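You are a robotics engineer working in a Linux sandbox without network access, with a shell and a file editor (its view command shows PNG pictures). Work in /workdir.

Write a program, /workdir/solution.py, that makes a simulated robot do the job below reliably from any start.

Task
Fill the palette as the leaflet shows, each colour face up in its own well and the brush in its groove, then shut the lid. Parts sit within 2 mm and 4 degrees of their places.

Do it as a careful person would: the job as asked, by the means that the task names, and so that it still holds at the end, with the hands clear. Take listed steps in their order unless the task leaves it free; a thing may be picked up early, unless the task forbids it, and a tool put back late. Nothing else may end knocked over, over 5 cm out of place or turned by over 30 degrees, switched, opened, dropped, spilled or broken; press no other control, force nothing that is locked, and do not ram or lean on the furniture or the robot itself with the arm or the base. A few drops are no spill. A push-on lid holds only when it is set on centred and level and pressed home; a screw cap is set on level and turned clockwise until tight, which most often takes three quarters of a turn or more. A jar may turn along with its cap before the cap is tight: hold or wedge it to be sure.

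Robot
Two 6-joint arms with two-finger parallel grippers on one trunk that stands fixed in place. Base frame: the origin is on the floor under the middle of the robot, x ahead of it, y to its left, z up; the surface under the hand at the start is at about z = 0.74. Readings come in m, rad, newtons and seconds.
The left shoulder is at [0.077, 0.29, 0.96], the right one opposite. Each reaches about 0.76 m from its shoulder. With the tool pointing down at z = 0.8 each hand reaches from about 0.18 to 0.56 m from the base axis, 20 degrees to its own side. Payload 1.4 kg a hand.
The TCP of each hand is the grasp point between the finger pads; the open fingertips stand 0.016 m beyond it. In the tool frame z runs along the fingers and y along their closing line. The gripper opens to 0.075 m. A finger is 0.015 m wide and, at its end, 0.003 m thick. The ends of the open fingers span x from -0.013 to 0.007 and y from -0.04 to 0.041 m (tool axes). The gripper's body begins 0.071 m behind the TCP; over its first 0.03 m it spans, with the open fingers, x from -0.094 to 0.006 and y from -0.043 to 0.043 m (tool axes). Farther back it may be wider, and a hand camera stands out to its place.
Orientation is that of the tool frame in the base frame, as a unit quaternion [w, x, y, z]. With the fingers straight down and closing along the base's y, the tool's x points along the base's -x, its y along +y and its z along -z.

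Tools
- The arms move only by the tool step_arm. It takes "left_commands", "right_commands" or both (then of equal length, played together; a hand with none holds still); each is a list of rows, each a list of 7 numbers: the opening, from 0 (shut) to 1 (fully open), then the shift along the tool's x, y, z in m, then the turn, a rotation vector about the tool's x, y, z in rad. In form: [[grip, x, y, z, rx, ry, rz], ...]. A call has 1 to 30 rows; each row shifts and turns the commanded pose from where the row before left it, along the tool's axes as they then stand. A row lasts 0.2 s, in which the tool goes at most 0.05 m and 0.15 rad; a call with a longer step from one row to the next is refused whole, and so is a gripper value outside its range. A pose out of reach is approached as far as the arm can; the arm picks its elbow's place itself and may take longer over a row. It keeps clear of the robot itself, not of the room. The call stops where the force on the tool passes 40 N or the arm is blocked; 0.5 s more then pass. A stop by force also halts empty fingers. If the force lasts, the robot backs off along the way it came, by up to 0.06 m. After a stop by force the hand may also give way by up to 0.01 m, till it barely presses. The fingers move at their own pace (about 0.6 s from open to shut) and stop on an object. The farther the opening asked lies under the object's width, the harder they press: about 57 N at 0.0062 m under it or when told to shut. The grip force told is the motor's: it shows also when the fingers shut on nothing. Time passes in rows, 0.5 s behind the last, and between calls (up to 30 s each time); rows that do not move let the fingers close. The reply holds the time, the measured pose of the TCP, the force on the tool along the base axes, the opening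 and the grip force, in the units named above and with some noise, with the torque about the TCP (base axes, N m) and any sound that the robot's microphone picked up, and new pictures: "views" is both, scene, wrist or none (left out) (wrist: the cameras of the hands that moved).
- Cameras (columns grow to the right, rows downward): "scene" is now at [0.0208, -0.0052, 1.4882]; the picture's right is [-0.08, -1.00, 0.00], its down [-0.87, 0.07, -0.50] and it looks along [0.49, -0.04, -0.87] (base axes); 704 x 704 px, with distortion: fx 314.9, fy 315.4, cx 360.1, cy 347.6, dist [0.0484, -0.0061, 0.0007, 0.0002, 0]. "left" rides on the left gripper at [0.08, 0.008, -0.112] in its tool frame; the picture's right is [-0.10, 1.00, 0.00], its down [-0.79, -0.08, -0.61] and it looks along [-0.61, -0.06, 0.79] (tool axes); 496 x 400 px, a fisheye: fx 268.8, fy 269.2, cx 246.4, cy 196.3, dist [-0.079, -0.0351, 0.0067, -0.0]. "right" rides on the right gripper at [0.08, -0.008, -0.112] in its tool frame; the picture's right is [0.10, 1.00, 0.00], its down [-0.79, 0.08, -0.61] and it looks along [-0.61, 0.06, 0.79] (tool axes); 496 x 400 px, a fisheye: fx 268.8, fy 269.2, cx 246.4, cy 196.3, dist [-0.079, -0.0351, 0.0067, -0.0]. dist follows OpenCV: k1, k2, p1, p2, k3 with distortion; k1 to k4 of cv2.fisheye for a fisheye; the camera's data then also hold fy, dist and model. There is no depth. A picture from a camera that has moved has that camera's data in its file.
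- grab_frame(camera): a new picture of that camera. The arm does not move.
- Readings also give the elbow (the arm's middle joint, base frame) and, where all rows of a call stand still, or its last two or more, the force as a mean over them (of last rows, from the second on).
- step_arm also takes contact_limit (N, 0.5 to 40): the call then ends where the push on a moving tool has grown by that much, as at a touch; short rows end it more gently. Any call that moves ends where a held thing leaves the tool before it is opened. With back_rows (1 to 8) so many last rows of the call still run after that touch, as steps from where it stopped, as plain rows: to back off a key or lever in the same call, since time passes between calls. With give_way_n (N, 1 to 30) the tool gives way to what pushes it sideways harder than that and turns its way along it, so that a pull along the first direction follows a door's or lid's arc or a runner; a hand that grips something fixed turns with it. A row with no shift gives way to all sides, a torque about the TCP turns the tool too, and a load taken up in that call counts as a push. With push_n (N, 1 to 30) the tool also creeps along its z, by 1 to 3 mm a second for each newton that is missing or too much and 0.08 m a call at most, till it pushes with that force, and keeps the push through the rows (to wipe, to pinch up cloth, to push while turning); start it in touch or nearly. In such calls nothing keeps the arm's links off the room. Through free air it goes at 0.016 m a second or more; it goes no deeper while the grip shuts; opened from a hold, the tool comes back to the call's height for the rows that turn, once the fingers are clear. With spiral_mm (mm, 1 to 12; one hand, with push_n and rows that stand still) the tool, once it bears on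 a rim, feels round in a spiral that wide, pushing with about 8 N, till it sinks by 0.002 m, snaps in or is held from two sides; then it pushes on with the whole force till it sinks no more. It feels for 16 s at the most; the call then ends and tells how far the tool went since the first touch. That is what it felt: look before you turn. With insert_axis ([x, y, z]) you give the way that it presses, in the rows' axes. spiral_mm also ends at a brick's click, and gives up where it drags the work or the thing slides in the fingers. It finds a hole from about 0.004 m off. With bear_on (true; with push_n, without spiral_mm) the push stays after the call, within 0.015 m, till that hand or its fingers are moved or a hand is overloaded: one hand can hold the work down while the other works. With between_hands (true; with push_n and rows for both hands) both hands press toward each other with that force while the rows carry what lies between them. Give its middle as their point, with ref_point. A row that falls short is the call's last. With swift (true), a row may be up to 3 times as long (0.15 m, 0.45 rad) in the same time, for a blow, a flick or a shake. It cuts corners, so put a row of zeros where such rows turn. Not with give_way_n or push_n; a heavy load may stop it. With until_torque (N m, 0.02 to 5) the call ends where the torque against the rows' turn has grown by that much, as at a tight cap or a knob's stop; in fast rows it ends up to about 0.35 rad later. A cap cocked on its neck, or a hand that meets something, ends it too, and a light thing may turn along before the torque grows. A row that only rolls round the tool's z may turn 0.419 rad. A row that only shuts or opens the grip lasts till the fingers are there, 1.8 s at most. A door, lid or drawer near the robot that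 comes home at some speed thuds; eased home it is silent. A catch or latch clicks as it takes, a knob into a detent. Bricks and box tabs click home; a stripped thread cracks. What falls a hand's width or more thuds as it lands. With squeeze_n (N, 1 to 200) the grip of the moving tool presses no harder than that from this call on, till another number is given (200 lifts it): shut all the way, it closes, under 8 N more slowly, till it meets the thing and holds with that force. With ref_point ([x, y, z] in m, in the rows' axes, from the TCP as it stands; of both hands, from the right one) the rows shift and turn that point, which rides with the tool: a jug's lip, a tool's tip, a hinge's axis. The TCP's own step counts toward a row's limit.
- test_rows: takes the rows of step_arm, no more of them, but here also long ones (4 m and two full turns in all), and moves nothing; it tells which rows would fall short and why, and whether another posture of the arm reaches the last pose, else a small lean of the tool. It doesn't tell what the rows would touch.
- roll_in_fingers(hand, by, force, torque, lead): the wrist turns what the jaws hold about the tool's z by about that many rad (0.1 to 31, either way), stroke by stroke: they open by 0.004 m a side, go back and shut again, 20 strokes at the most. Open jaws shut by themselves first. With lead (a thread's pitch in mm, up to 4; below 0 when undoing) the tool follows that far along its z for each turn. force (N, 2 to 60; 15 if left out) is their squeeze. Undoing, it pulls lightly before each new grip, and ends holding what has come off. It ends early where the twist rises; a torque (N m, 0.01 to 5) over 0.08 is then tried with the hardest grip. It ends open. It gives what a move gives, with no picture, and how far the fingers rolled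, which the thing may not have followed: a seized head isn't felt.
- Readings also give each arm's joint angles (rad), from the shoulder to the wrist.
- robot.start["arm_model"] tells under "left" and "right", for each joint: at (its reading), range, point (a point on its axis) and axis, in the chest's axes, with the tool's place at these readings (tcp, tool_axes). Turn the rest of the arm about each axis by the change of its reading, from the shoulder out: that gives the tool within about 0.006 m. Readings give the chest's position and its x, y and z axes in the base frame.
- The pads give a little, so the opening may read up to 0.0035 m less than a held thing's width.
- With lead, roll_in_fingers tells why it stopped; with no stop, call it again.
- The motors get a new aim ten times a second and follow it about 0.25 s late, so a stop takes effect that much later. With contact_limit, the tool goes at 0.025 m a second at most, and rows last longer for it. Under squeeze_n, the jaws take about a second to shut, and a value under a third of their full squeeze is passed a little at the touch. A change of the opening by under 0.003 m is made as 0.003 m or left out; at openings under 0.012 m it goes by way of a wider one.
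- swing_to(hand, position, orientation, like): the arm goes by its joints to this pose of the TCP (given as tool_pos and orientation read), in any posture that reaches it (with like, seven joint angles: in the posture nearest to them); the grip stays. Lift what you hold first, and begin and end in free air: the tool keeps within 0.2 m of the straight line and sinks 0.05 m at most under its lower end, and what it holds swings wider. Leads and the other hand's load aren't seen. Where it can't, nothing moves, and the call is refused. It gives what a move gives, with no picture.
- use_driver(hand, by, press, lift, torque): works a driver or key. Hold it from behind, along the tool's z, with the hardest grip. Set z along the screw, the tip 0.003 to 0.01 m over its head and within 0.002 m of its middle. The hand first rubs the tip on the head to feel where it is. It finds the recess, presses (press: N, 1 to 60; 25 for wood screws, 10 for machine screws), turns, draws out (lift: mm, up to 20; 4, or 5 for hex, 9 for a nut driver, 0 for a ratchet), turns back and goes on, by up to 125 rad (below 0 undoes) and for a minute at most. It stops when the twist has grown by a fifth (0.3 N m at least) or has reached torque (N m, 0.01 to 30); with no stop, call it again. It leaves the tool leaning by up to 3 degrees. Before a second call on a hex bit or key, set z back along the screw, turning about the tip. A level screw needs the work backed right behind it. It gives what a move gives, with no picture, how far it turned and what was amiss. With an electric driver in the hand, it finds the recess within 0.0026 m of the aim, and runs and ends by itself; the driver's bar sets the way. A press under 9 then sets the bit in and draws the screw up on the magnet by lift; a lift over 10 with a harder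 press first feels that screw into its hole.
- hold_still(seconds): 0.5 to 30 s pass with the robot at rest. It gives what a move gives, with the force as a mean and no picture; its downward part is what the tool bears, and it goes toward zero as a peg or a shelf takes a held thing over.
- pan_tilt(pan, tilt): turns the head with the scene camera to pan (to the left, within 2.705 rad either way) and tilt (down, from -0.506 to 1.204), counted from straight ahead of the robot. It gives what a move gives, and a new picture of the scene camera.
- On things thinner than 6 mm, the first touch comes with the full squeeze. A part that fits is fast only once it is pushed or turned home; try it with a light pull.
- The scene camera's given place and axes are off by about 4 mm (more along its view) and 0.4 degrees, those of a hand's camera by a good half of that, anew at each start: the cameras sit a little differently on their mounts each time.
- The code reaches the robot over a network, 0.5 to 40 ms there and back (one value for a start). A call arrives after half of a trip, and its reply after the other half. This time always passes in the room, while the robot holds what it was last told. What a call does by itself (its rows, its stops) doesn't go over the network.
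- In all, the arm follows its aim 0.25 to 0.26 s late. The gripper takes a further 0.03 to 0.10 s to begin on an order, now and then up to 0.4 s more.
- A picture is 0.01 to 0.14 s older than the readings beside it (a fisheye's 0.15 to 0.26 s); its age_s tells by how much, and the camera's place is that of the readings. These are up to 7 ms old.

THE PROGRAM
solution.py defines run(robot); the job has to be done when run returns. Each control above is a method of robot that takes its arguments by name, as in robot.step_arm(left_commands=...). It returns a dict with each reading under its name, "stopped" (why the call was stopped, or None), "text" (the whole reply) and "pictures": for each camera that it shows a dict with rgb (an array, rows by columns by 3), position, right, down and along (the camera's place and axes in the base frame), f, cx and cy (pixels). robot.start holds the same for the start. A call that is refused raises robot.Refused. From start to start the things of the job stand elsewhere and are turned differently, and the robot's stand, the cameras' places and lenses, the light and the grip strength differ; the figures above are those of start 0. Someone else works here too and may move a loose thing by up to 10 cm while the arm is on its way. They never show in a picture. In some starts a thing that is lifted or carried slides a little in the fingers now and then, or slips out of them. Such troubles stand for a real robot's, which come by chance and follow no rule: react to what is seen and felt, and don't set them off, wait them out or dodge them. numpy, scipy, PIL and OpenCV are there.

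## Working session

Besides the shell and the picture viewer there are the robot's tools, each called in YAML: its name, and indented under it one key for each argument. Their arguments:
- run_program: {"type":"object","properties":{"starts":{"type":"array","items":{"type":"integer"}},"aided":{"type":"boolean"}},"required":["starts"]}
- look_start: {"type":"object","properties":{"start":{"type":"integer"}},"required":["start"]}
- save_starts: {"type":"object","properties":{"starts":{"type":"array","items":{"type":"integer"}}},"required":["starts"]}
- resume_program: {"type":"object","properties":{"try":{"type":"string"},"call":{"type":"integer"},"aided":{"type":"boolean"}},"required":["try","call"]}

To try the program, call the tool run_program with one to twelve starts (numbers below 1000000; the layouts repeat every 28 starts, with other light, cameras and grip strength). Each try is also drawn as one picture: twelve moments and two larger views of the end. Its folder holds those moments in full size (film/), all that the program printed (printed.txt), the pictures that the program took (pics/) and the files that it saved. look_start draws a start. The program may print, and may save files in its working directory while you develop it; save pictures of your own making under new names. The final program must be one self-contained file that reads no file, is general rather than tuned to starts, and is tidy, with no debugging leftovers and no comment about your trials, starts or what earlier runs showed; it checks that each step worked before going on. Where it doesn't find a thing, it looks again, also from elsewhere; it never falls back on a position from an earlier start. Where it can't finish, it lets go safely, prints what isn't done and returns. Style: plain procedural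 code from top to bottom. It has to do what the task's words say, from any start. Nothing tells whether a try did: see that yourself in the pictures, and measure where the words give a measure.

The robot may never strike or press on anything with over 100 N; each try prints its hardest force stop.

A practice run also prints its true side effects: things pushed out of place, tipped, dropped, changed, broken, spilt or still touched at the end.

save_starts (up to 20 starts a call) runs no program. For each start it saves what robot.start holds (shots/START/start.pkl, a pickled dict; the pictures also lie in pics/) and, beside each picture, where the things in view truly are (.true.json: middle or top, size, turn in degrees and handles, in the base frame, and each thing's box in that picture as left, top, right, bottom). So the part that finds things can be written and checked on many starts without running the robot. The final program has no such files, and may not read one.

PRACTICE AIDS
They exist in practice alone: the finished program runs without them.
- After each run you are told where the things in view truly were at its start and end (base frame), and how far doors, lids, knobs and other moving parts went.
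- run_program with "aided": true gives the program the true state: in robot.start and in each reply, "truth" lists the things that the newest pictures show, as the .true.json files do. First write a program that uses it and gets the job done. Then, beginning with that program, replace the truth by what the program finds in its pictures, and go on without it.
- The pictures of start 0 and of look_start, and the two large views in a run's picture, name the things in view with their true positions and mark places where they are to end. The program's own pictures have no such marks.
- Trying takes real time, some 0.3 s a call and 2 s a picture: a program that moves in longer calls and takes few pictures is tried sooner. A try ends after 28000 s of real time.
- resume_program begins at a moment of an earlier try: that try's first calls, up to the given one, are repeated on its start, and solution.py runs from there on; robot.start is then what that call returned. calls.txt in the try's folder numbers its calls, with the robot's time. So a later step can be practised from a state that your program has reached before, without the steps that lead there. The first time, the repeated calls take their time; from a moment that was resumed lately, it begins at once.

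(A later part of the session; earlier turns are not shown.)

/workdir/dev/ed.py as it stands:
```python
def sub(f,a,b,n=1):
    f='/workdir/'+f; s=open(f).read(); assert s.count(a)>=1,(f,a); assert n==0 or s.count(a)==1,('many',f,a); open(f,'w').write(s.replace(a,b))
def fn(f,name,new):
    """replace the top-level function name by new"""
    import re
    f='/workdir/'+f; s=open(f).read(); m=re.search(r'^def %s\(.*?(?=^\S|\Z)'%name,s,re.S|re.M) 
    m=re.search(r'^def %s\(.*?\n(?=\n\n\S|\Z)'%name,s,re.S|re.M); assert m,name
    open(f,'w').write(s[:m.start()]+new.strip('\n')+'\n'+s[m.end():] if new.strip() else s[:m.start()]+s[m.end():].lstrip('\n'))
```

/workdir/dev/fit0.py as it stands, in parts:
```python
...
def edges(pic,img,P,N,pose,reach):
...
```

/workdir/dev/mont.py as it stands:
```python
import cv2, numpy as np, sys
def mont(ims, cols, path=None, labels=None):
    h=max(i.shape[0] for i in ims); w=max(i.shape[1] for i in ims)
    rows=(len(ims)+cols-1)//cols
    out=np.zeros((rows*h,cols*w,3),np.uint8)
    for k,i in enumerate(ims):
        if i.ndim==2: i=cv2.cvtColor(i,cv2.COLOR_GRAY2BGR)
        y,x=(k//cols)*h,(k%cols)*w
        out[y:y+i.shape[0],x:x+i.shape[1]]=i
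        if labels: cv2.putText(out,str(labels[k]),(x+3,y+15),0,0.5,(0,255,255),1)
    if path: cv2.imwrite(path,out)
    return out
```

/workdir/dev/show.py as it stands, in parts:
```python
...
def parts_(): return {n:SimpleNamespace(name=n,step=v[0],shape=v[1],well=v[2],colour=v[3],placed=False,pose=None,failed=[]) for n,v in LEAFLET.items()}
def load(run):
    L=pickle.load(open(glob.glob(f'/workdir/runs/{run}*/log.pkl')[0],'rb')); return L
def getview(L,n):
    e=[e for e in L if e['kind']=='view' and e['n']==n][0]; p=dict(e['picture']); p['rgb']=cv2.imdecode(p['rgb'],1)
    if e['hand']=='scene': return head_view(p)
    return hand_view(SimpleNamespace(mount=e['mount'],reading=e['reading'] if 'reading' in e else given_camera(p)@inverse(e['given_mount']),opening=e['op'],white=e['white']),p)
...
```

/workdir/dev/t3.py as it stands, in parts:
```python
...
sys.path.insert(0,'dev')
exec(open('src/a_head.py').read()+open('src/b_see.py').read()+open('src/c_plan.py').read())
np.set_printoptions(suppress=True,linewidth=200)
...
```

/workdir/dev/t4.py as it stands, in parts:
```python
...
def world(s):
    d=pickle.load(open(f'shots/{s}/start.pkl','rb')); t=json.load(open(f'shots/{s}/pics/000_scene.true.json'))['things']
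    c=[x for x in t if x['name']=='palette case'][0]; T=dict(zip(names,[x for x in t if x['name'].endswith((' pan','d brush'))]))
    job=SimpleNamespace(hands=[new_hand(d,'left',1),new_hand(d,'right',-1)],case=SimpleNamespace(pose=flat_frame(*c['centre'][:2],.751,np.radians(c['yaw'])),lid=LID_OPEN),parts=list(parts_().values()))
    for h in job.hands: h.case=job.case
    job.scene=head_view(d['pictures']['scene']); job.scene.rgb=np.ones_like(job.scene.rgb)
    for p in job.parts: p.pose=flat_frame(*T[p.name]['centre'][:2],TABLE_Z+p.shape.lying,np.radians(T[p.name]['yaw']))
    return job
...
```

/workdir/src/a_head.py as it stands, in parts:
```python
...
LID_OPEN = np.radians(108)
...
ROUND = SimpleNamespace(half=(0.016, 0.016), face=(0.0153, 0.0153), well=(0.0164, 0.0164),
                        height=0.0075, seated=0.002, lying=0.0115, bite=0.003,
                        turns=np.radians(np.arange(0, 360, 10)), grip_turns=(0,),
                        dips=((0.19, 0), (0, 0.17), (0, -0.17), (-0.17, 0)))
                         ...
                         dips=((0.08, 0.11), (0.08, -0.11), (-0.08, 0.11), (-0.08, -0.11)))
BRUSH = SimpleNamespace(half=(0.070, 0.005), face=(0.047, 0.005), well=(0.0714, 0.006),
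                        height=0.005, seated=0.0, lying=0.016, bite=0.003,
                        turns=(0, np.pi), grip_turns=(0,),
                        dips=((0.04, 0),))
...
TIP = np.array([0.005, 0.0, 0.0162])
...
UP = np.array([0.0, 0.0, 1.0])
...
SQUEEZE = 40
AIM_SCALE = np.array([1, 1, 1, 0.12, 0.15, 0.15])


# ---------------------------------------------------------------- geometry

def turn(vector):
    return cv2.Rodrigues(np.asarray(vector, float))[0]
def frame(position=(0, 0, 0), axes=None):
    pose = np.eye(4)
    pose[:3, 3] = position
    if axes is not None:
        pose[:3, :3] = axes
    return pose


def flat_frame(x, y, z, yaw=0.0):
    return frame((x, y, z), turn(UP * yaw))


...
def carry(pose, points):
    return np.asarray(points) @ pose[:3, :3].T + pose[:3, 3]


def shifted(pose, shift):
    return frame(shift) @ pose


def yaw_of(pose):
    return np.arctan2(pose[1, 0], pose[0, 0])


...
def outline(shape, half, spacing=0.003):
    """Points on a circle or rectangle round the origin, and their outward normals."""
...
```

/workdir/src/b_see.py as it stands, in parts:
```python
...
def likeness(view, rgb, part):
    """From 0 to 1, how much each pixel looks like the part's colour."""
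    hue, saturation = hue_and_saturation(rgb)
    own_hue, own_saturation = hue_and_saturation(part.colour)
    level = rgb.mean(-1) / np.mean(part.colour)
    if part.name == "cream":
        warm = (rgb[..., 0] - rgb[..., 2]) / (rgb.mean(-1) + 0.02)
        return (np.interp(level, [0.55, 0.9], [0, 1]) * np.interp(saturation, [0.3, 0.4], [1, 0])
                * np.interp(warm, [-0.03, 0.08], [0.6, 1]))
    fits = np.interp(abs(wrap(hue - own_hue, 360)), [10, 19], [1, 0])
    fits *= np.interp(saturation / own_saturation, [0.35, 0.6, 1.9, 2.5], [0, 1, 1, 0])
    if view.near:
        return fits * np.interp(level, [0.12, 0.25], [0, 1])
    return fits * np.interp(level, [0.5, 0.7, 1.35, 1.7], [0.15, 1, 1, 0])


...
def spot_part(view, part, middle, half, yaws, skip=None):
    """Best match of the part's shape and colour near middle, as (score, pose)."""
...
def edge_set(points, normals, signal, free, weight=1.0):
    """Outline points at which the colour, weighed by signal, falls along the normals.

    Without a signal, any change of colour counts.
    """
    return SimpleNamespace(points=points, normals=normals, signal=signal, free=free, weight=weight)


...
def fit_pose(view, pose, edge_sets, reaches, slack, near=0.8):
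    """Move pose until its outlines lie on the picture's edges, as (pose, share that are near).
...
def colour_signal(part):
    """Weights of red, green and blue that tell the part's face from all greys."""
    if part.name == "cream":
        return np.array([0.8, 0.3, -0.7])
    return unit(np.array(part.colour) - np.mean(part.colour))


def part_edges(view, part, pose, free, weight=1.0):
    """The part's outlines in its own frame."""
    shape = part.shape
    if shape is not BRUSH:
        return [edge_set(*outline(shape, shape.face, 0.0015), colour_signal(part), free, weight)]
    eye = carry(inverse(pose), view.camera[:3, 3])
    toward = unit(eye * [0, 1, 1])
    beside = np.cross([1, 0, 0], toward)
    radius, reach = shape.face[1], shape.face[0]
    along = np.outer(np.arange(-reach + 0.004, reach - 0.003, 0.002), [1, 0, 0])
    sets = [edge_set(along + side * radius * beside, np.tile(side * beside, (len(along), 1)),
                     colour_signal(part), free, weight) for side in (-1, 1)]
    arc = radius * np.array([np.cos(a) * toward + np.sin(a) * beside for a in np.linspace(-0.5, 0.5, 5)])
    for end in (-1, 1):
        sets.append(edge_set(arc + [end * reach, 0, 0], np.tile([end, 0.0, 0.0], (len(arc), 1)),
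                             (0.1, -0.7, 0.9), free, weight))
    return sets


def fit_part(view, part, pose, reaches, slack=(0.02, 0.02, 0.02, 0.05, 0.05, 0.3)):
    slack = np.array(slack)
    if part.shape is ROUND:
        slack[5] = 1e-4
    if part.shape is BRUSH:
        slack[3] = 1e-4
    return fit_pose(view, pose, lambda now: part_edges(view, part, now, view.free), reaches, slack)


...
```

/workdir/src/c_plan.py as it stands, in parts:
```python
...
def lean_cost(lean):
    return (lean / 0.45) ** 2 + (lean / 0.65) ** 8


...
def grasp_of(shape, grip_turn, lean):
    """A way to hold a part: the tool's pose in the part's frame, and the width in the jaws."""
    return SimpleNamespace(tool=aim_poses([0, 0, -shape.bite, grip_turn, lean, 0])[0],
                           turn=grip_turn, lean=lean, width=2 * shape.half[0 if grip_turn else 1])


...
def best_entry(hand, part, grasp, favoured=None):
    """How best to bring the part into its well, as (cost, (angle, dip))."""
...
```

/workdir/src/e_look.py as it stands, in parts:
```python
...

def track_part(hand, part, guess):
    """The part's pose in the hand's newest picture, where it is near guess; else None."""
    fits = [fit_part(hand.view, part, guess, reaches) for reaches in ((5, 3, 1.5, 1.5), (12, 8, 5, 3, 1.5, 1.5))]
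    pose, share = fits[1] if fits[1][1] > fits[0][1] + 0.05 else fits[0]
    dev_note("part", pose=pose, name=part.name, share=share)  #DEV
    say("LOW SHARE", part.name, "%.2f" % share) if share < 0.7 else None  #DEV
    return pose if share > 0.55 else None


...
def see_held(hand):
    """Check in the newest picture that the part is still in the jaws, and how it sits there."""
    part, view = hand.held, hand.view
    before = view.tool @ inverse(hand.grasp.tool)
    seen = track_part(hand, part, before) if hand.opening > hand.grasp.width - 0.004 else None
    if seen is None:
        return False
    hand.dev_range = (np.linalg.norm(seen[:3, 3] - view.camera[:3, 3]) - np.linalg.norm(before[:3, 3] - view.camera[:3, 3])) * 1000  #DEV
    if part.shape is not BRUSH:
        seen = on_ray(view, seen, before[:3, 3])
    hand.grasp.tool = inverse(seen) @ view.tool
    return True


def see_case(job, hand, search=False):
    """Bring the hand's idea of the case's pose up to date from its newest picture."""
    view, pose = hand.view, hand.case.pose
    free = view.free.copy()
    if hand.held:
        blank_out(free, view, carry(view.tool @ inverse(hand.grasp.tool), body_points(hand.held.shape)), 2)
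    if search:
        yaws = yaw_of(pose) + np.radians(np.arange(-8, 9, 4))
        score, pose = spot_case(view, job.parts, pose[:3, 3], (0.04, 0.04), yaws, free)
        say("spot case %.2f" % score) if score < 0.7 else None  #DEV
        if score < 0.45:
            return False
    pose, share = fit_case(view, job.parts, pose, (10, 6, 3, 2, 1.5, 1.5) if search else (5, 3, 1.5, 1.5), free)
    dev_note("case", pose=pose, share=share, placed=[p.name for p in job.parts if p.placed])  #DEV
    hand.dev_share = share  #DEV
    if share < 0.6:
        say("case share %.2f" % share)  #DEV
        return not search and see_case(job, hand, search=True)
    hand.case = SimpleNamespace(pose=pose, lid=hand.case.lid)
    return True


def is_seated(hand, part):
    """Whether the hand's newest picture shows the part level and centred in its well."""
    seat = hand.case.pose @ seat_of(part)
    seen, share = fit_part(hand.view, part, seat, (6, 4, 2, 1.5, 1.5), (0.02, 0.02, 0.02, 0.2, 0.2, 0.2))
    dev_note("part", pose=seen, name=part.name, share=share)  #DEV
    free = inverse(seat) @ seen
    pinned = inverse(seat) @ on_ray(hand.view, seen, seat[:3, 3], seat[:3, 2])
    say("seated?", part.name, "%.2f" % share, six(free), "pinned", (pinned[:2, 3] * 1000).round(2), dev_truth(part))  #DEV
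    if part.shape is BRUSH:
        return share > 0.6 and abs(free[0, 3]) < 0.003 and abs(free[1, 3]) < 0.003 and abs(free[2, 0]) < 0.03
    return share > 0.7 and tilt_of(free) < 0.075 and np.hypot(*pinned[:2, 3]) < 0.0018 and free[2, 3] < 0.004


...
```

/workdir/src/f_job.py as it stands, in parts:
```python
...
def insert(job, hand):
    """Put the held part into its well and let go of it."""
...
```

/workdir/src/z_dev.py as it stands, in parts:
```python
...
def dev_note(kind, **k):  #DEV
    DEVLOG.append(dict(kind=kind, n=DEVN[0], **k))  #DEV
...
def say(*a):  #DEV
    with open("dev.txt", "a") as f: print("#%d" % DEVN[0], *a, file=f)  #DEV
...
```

View /workdir/view/a.png

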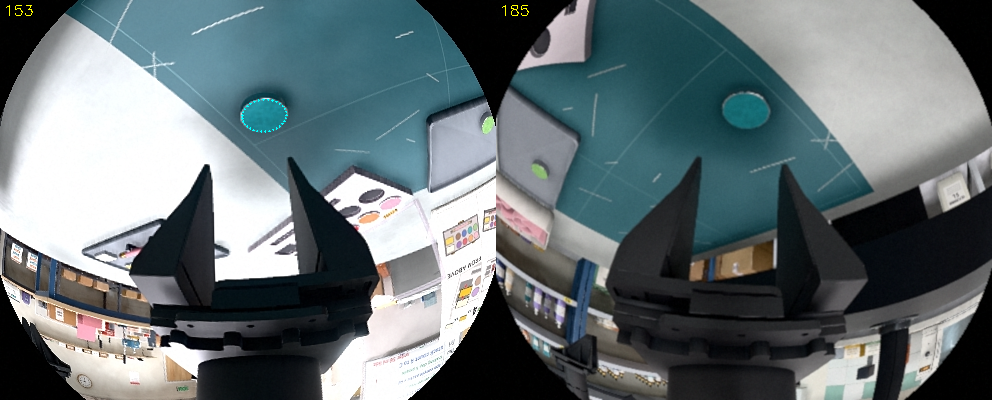

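```bash
cd /workdir && cat > dev/e4.py <<'E'
import sys; sys.path.insert(0,'dev')
from ed import *
sub('src/b_see.py',"return fits * np.interp(level, [0.12, 0.25], [0, 1])","return fits * np.interp(level * saturation / own_saturation, [0.15, 0.55], [0, 1])")
sub('src/a_head.py',"face=(0.047, 0.005)","face=(0.045, 0.005)")
sub('src/b_see.py','''def part_edges(view, part, pose, free, weight=1.0):
    """The part's outlines in its own frame."""
    shape = part.shape
    if shape is not BRUSH:
        return [edge_set(*outline(shape, shape.face, 0.0015), colour_signal(part), free, weight)]''','''def part_edges(view, part, pose, free, weight=1.0, by_colour=True):
    """The part's outlines in its own frame."""
    shape = part.shape
    if shape is not BRUSH:
        signal = colour_signal(part) if by_colour else None
        return [edge_set(*outline(shape, shape.face, 0.0015), signal, free, weight)]''')
sub('src/b_see.py',"(0.1, -0.7, 0.9), free, weight))","(0.1, -0.7, 0.9), free, 4 * weight))")
fn('src/b_see.py','fit_part','''
def fit_part(view, part, pose, reaches, sway=0.05, by_colour=True):
    """Fit the part's outline, taking its tilt in pose to be good within sway."""
    slack = (0.02, 0.02, 0.02, 1e-4 if part.shape is BRUSH else sway, sway, 1e-4 if part.shape is ROUND else 0.3)
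    return fit_pose(view, pose, lambda now: part_edges(view, part, now, view.free, 1.0, by_colour), reaches, slack)
''')
fn('src/e_look.py','track_part','''
def track_part(hand, part, guess, sway=0.05):
    """The part's pose in the hand's newest picture, where it is near guess; else None."""
    fits = [fit_part(hand.view, part, guess, NARROW, sway),
            fit_part(hand.view, part, guess, NARROW, sway, by_colour=False),
            fit_part(hand.view, part, guess, WIDE)]
    dev_pick = np.argmax([share - doubt for (_, share), doubt in zip(fits, (0, 0.15, 0.1))])  #DEV
    pose, share = fits[np.argmax([share - doubt for (_, share), doubt in zip(fits, (0, 0.15, 0.1))])]
    dev_note("part", pose=pose, name=part.name, share=share)  #DEV
    say("FIT", part.name, dev_pick, np.round([s for _, s in fits], 2)) if share < 0.7 or dev_pick else None  #DEV
    return pose if share > 0.55 else None
''')
sub('src/a_head.py',"AIM_SCALE = np.array([1, 1, 1, 0.12, 0.15, 0.15])\n","""AIM_SCALE = np.array([1, 1, 1, 0.12, 0.15, 0.15])

# How far, in pixels, the rounds of a fit look for edges.
NARROW = (5, 3, 1.5, 1.5)
WIDE = (12, 8, 5, 3, 1.5, 1.5)
""")
sub('src/e_look.py',"seen = track_part(hand, part, before) if hand.opening","seen = track_part(hand, part, before, 0.006) if hand.opening")
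sub('src/e_look.py',"(0.04, 0.04), yaws, free)","(0.07, 0.07), yaws, free)")
sub('src/e_look.py',"(10, 6, 3, 2, 1.5, 1.5) if search else (5, 3, 1.5, 1.5), free)","WIDE if search else NARROW, free)")
sub('src/e_look.py',"if share < 0.6:\n        say(\"case share","if share < 0.7:\n        say(\"case share")
sub('src/e_look.py',"(6, 4, 2, 1.5, 1.5), (0.02, 0.02, 0.02, 0.2, 0.2, 0.2))","(6, 4, 2, 1.5, 1.5), 0.2)")
E
python dev/e4.py && cat > dev/t14.py <<'E'
import sys; sys.path.insert(0,'dev')
from show import *
for run in ('019_start25','019_start29','019_start44','019_start51'):
    L=load(run); P=parts_(); lines=open(glob.glob(f'runs/{run}*/dev.txt')[0]).read().split('\n'); out=[]
    for l in lines:
        if ' spot ' in l and 'case' not in l:
            n=int(l.split()[0][1:]); p=P[l.split()[2]]; v=getview(L,n)
            es=[e for e in L if e['kind']=='part' and e['n']==n]
            g=es[-1]['pose'] if es else frame(carry(v.tool,TIP)-.04*UP)
            s,q=spot_part(v,p,g[:3,3],(.045,.045),yaw_of(g)+np.radians(np.arange(-20,21,5)))
            out.append('%s %s>%.2f%s'%(p.name[:3],l.split()[3],s,'' if np.linalg.norm(q[:3,3]-g[:3,3])<.004 else '!'))
    print(run,*out)
    if run[-2:]!='25':
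      for e in L:
        if e['kind']=='part' and e['name']=='brush':
            v=getview(L,e['n']); g=flat_frame(*e['pose'][:3,3],yaw_of(e['pose']))
            q,s=fit_part(v,P['brush'],g,WIDE); print('   ',e['n'],'op %.3f'%v.opening,'old pitch %.1f new %.1f'%(np.degrees(e['pose'][2,0]),np.degrees(q[2,0])),'z %.1f %.1f'%(e['pose'][2,3]*1000,q[2,3]*1000),'%.2f'%s) if e['n']<256 else None
E
python dev/t14.py
```

```text
019_start25 pur 0.97>0.97 pur 0.96>0.97 pur 0.92>0.97 pur 0.95>0.96 red 0.96>0.95 red 0.93>0.96 red 0.96>0.97 ora 0.95>0.98 pin 0.61>0.57 bro 0.96>0.95 bro 0.91>0.94 blu 0.94>0.97 tea 0.94>0.96 tea 0.92>0.96 tea 0.45>0.80 tea 0.96>0.97 tea 0.31>0.52 tea 0.31>0.42
019_start29 pur 0.92>0.95 red 0.88>0.95 ora 0.98>0.98 pin 0.98>0.97 pin 0.98>0.97 pin 0.97>0.96 bro 0.96>0.97 blu 0.97>0.95 blu 0.97>0.97 tea 0.96>0.97 gre 0.98>0.97 yel 0.97>0.99 cre 0.97>0.96 cre 0.97>0.96 cre 0.99>0.97 cre 0.76>0.77 bru 0.96>0.97 bru 0.93>0.94
    216 op 0.022 old pitch -4.2 new -0.4 z 757.2 758.4 0.99
    217 op 0.022 old pitch -4.2 new -0.3 z 755.3 756.4 1.00
    218 op 0.022 old pitch -4.0 new -0.4 z 755.5 756.4 0.99
    219 op 0.009 old pitch -3.6 new -0.3 z 754.9 756.4 1.00
    220 op 0.009 old pitch 4.6 new 7.5 z 792.5 794.4 1.00
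    221 op 0.009 old pitch 2.4 new 4.9 z 772.0 774.1 1.00
    222 op 0.009 old pitch 4.8 new 6.6 z 760.2 763.1 0.98
    223 op 0.009 old pitch 4.8 new 7.3 z 761.8 764.0 1.00
    224 op 0.009 old pitch 1.4 new 4.0 z 753.9 756.0 1.00
    225 op 0.015 old pitch 7.5 new 1.5 z 759.5 757.2 0.85
    227 op 0.018 old pitch -10.0 new -6.2 z 758.6 758.0 0.99
    227 op 0.018 old pitch -9.0 new -6.2 z 756.7 757.9 0.99
    228 op 0.018 old pitch -9.6 new -6.3 z 758.9 759.1 0.99
    229 op 0.018 old pitch -9.2 new -6.2 z 758.1 758.8 0.87
    230 op 0.018 old pitch -5.8 new -2.3 z 752.3 753.1 0.96
    231 op 0.018 old pitch -6.0 new -2.2 z 753.1 753.3 0.88
    233 op 0.018 old pitch 0.0 new -2.5 z 748.4 752.1 0.96
019_start44 pur 0.98>0.97 red 0.99>0.98 ora 0.97>0.98 pin 0.97>0.98 bro 0.98>0.98 blu 0.98>0.98 tea 0.99>0.98 gre 0.99>0.98 yel 0.98>0.98 yel 0.87>0.86 cre 0.98>0.98 cre 0.71>0.70 cre 0.97>0.97 bru 0.94>0.97
    182 op 0.022 old pitch -5.7 new -2.9 z 759.6 761.4 1.00
    183 op 0.022 old pitch -5.3 new -1.7 z 758.0 758.6 0.99
    184 op 0.022 old pitch -4.7 new -1.2 z 757.5 757.9 0.96
    185 op 0.022 old pitch -4.7 new -1.5 z 757.5 757.8 0.99
    186 op 0.009 old pitch -4.5 new -1.4 z 757.8 758.6 0.98
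    187 op 0.009 old pitch 6.3 new 8.6 z 788.5 790.3 0.96
    188 op 0.009 old pitch 2.6 new 5.0 z 767.8 769.5 1.00
    189 op 0.009 old pitch 3.6 new 5.6 z 762.4 764.5 0.98
    190 op 0.009 old pitch 0.6 new -2.2 z 757.8 756.4 0.96
    191 op 0.009 old pitch 2.5 new 1.2 z 779.8 779.0 0.96
    192 op 0.009 old pitch 3.9 new 2.2 z 769.2 768.2 0.96
    193 op 0.009 old pitch 4.2 new 1.8 z 762.9 762.4 0.96
    194 op 0.009 old pitch 2.9 new 1.0 z 761.8 760.6 0.96
    195 op 0.009 old pitch -0.4 new 1.5 z 754.2 756.4 0.96
    196 op 0.015 old pitch 2.5 new 1.2 z 756.9 757.0 0.99Traceback (most recent call last):
  File "/workdir/dev/t14.py", line 11, in <module>
    out.append('%s %s>%.2f%s'%(p.name[:3],l.split()[3],s,'' if np.linalg.norm(q[:3,3]-g[:3,3])<.004 else '!'))
                                                                              ~^^^^^^
TypeError: 'NoneType' object is not subscriptable
```

```bash
cd /workdir && python - <<'E'
import sys; sys.path.insert(0,'dev')
from ed import *
sub('src/e_look.py',"    seen = track_part(hand, part, before, 0.006) if hand.opening","    sway = 0.006 if part.name == \"cream\" else 0.05  # Its outline is too faint to tell its tilt.\n    seen = track_part(hand, part, before, sway) if hand.opening")
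sub('dev/t14.py',"'' if np.linalg","'' if q is not None and np.linalg")
sub('dev/t14.py',"('019_start25','019_start29','019_start44','019_start51')","('019_start51',)")
E
python dev/t14.py; grep -n "spot\|SLIP\|BAD" runs/019_start51/dev.txt | awk '$4<0.6' | head -5; cat > dev/t15.py <<'E'
import sys; sys.path.insert(0,'dev')
from t4 import *
def worst(job,shift):
    out=[]
    for h in job.hands: h.case=SimpleNamespace(pose=shifted(job.case.pose,shift),lid=LID_OPEN)
    for p in job.parts:
        out.append(min(best_entry(h,p,grasp_of(p.shape,t,l))[0]+lean_cost(l) for h in job.hands for t in p.shape.grip_turns for l in np.radians(np.arange(0,46,15))))
    return np.array(out)
for s in range(28):
    job=world(s); w=worst(job,(0,0,0)); t0=time.time()
    print(s,job.case.pose[:2,3],round(np.degrees(yaw_of(job.case.pose))),'%.1f'%w.max(),job.parts[w.argmax()].name,*(['%.1f'%worst(job,(x,y,0)).max() for x,y in ((-.035,0),(-.025,.025),(-.025,-.025))] if w.max()>9 else []))
E
python dev/t15.py
```

```text
019_start51 pur 0.97>0.97 pur 0.94>0.97 red 0.97>0.97 ora 0.87>0.87 pin 0.98>0.98 bro 0.00>0.00! bro 0.97>0.97 bro 0.94>0.97 blu 0.97>0.97 tea 0.97>0.97 gre 0.98>0.97 yel 0.96>0.97 yel 0.99>0.98 yel 0.77>0.77 yel 0.99>0.98 yel 0.98>0.98 yel 0.90>0.89 cre 0.94>0.95 cre 0.94>0.93 cre 0.94>0.93 bru 0.92>0.97 bru 0.92>0.98 bru 0.90>0.96 bru 0.91>0.97 bru 0.86>0.96
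    240 op 0.022 old pitch -5.7 new -1.8 z 754.6 755.3 0.98
    241 op 0.022 old pitch -5.4 new -1.9 z 756.8 758.0 0.96
    242 op 0.022 old pitch -5.7 new -2.4 z 757.3 758.4 0.91
    243 op 0.009 old pitch -6.2 new -2.4 z 756.4 756.9 0.98
    244 op 0.009 old pitch 1.8 new 4.3 z 791.5 793.7 1.00
    245 op 0.009 old pitch 0.9 new 3.3 z 772.5 774.8 1.00
    246 op 0.009 old pitch 0.8 new 2.6 z 762.2 765.3 0.96
    247 op 0.009 old pitch -1.0 new 2.0 z 753.7 755.6 1.00
    248 op 0.015 old pitch 5.4 new 1.8 z 752.0 753.9 0.99
    250 op 0.018 old pitch -2.5 new 0.8 z 746.9 749.5 0.97
    250 op 0.018 old pitch 1.7 new 0.8 z 750.8 749.5 0.97
    251 op 0.018 old pitch -1.7 new -1.5 z 752.9 753.3 0.95
    252 op 0.018 old pitch -2.9 new -0.9 z 750.3 752.0 0.94
    255 op 0.018 old pitch 5.1 new 0.1 z 750.5 750.1 0.94
    255 op 0.018 old pitch 0.6 new -0.1 z 750.5 750.0 0.94
64:#57 spot case 0.37
72:#64 spot brown 0.00
290:#253 BAD GRIP 0.0
0 [ 0.453 -0.021] -41 5.0 cream
1 [ 0.466 -0.015] -85 4.5 purple
2 [0.478 0.01 ] -3 8.1 cream
3 [0.489 0.101] 22 4.8 cream
4 [ 0.549 -0.081] -82 5.3 pink
5 [ 0.416 -0.126] -142 4.7 pink
6 [0.451 0.071] -78 4.5 purple
7 [ 0.482 -0.014] -85 4.5 purple
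8 [0.466 0.033] -17 7.9 cream
9 [ 0.523 -0.091] -143 9.1 pink 7.5 7.8 7.5
10 [0.478 0.019] 1 8.0 cream
11 [0.541 0.064] -41 18.6 cream 8.6 8.6 11.2
12 [ 0.511 -0.012] -23 16.4 cream 6.0 8.2 6.0
13 [ 0.587 -0.06 ] 176 inf pink 18.7 inf 18.6
14 [ 0.449 -0.025] -115 4.7 red
15 [ 0.446 -0.165] -170 4.7 pink
16 [0.428 0.06 ] 9 4.8 cream
17 [ 0.5   -0.115] 173 7.0 pink
18 [ 0.471 -0.069] -138 6.1 pink
19 [0.501 0.029] -131 4.9 purple
20 [ 0.418 -0.029] -99 4.4 red
21 [0.515 0.046] -24 8.8 cream
22 [ 0.503 -0.009] -14 10.1 cream 7.1 8.1 7.0
23 [ 0.461 -0.022] -60 4.7 cream
24 [0.454 0.056] -13 5.4 cream
25 [ 0.536 -0.03 ] -60 4.7 cream
26 [ 0.543 -0.121] -104 7.8 pink
27 [0.412 0.043] -15 4.8 cream
```

```bash
cd /workdir && sed -n '56,80p' runs/019_start51/dev.txt | cut -c1-170; cat runs/019_start51/printed.txt | head -20; python dev/show.py 019_start51 "[57,64]" 1
```

```text
#51 touch [1.50 0.91 -0.56 | -0.6 0.2 -0.0] F 2.0 cmd [-0.3  0.5 -6.2]
#52 round [1.1 0.4 0.4] [5, 2]
#53 shut 0.0302 [-1.92 -0.07 -1.08 | -0.4 -0.5 0.3] range -1.0
#54 spot case 0.68
#54 case skew [-15.39 -2.42 -5.50 | -3.1 2.6 0.1] 0.74 aim [ 0.44  0.08  0.79 -1.73 -0.08  0.1 ] cost 2.9
#56 hover (0, 0.17) [-0.66 2.75 3.93 | 10.0 0.6 -0.1] tip 6.5 range -0.8 share 0.66 room 15 F -0.3 [2, 4, 3]
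#56       (0.3 2.9 0.9|0 -0 -2) (0.1 1.7 -0.8|0 -2 -0) (-0.1 0.4 -0.7|1 -4 0) (1.3 -1.3 -1.0|-1 -5 1) (1.8 -2.8 -0.9|-1 -6 1) P(1.8 -2.1 -3.4|-1 -6 -5) L(1.1 -2.1 -3.1|-1
#57 case share 0.58
#57 spot case 0.37
#58 case skew [-15.24 -1.85 -5.27 | -3.3 2.4 0.2] 0.74 aim [ 0.45  0.07  0.79 -1.91 -0.05  0.1 ] cost 2.9
#60 hover (0, 0.17) [-0.46 2.72 5.77 | 9.7 1.1 -0.2] tip 8.2 range -0.1 share 0.71 room 18 F 0.6 [5, 5, 3]
#60       (0.1 3.8 0.5|-0 -2 -3) (-0.1 2.6 -1.2|-0 -4 -1) (0.3 0.8 -1.1|-0 -5 -0) (-0.3 -0.4 -0.9|0 -7 0) (1.1 -1.1 -0.9|-1 -9 0) P(1.6 -1.4 -2.9|-2 -8 -7) L(0.1 -2.4 -3.
#61 down [0.92 -0.66 -4.86 | 0.3 3.5 -0.8] tip -0.1 range -1.0 share 0.60 room 7 F 3.0 TRUTH [ 0. -1. -1.] tilt 2
#62 seated? pink 1.00 [-0.13 -0.86 -2.05 | 0.8 -0.0 0.0] pinned [-0.42 -0.2 ] TRUTH [-1. -0. -1.] tilt 0
#63 head brown 0.94 [0.51  0.158]
#63 == brown left turn 0.0 lean 0 stop [7.9 3.2 0. ]
#64 spot brown 0.00
#65 head brown 0.92 [0.448 0.172]
#65 == brown left turn 0.0 lean 0 stop [2.9 0.  0. ]
#66 spot brown 0.97
#66 skew [1.09 10.08 -1.31 | 2.9 1.8 -0.0] aim [ 0.45  0.17  0.79  1.4  -0.    0.  ]
#68 touch [0.94 -0.89 0.75 | 0.1 0.4 0.0] F 2.4 cmd [-1.5  0.  -7.3]
#69 round [0.1 0.5 0. ] [5, 7]
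#70 shut 0.0302 [0.38 -0.21 -0.38 | -0.1 -0.5 -0.1] range -1.4
#70 set down at [ 0.314 -0.08 ] [ 0.31 -0.08  0.74  0.   -0.01  0.  ]
```

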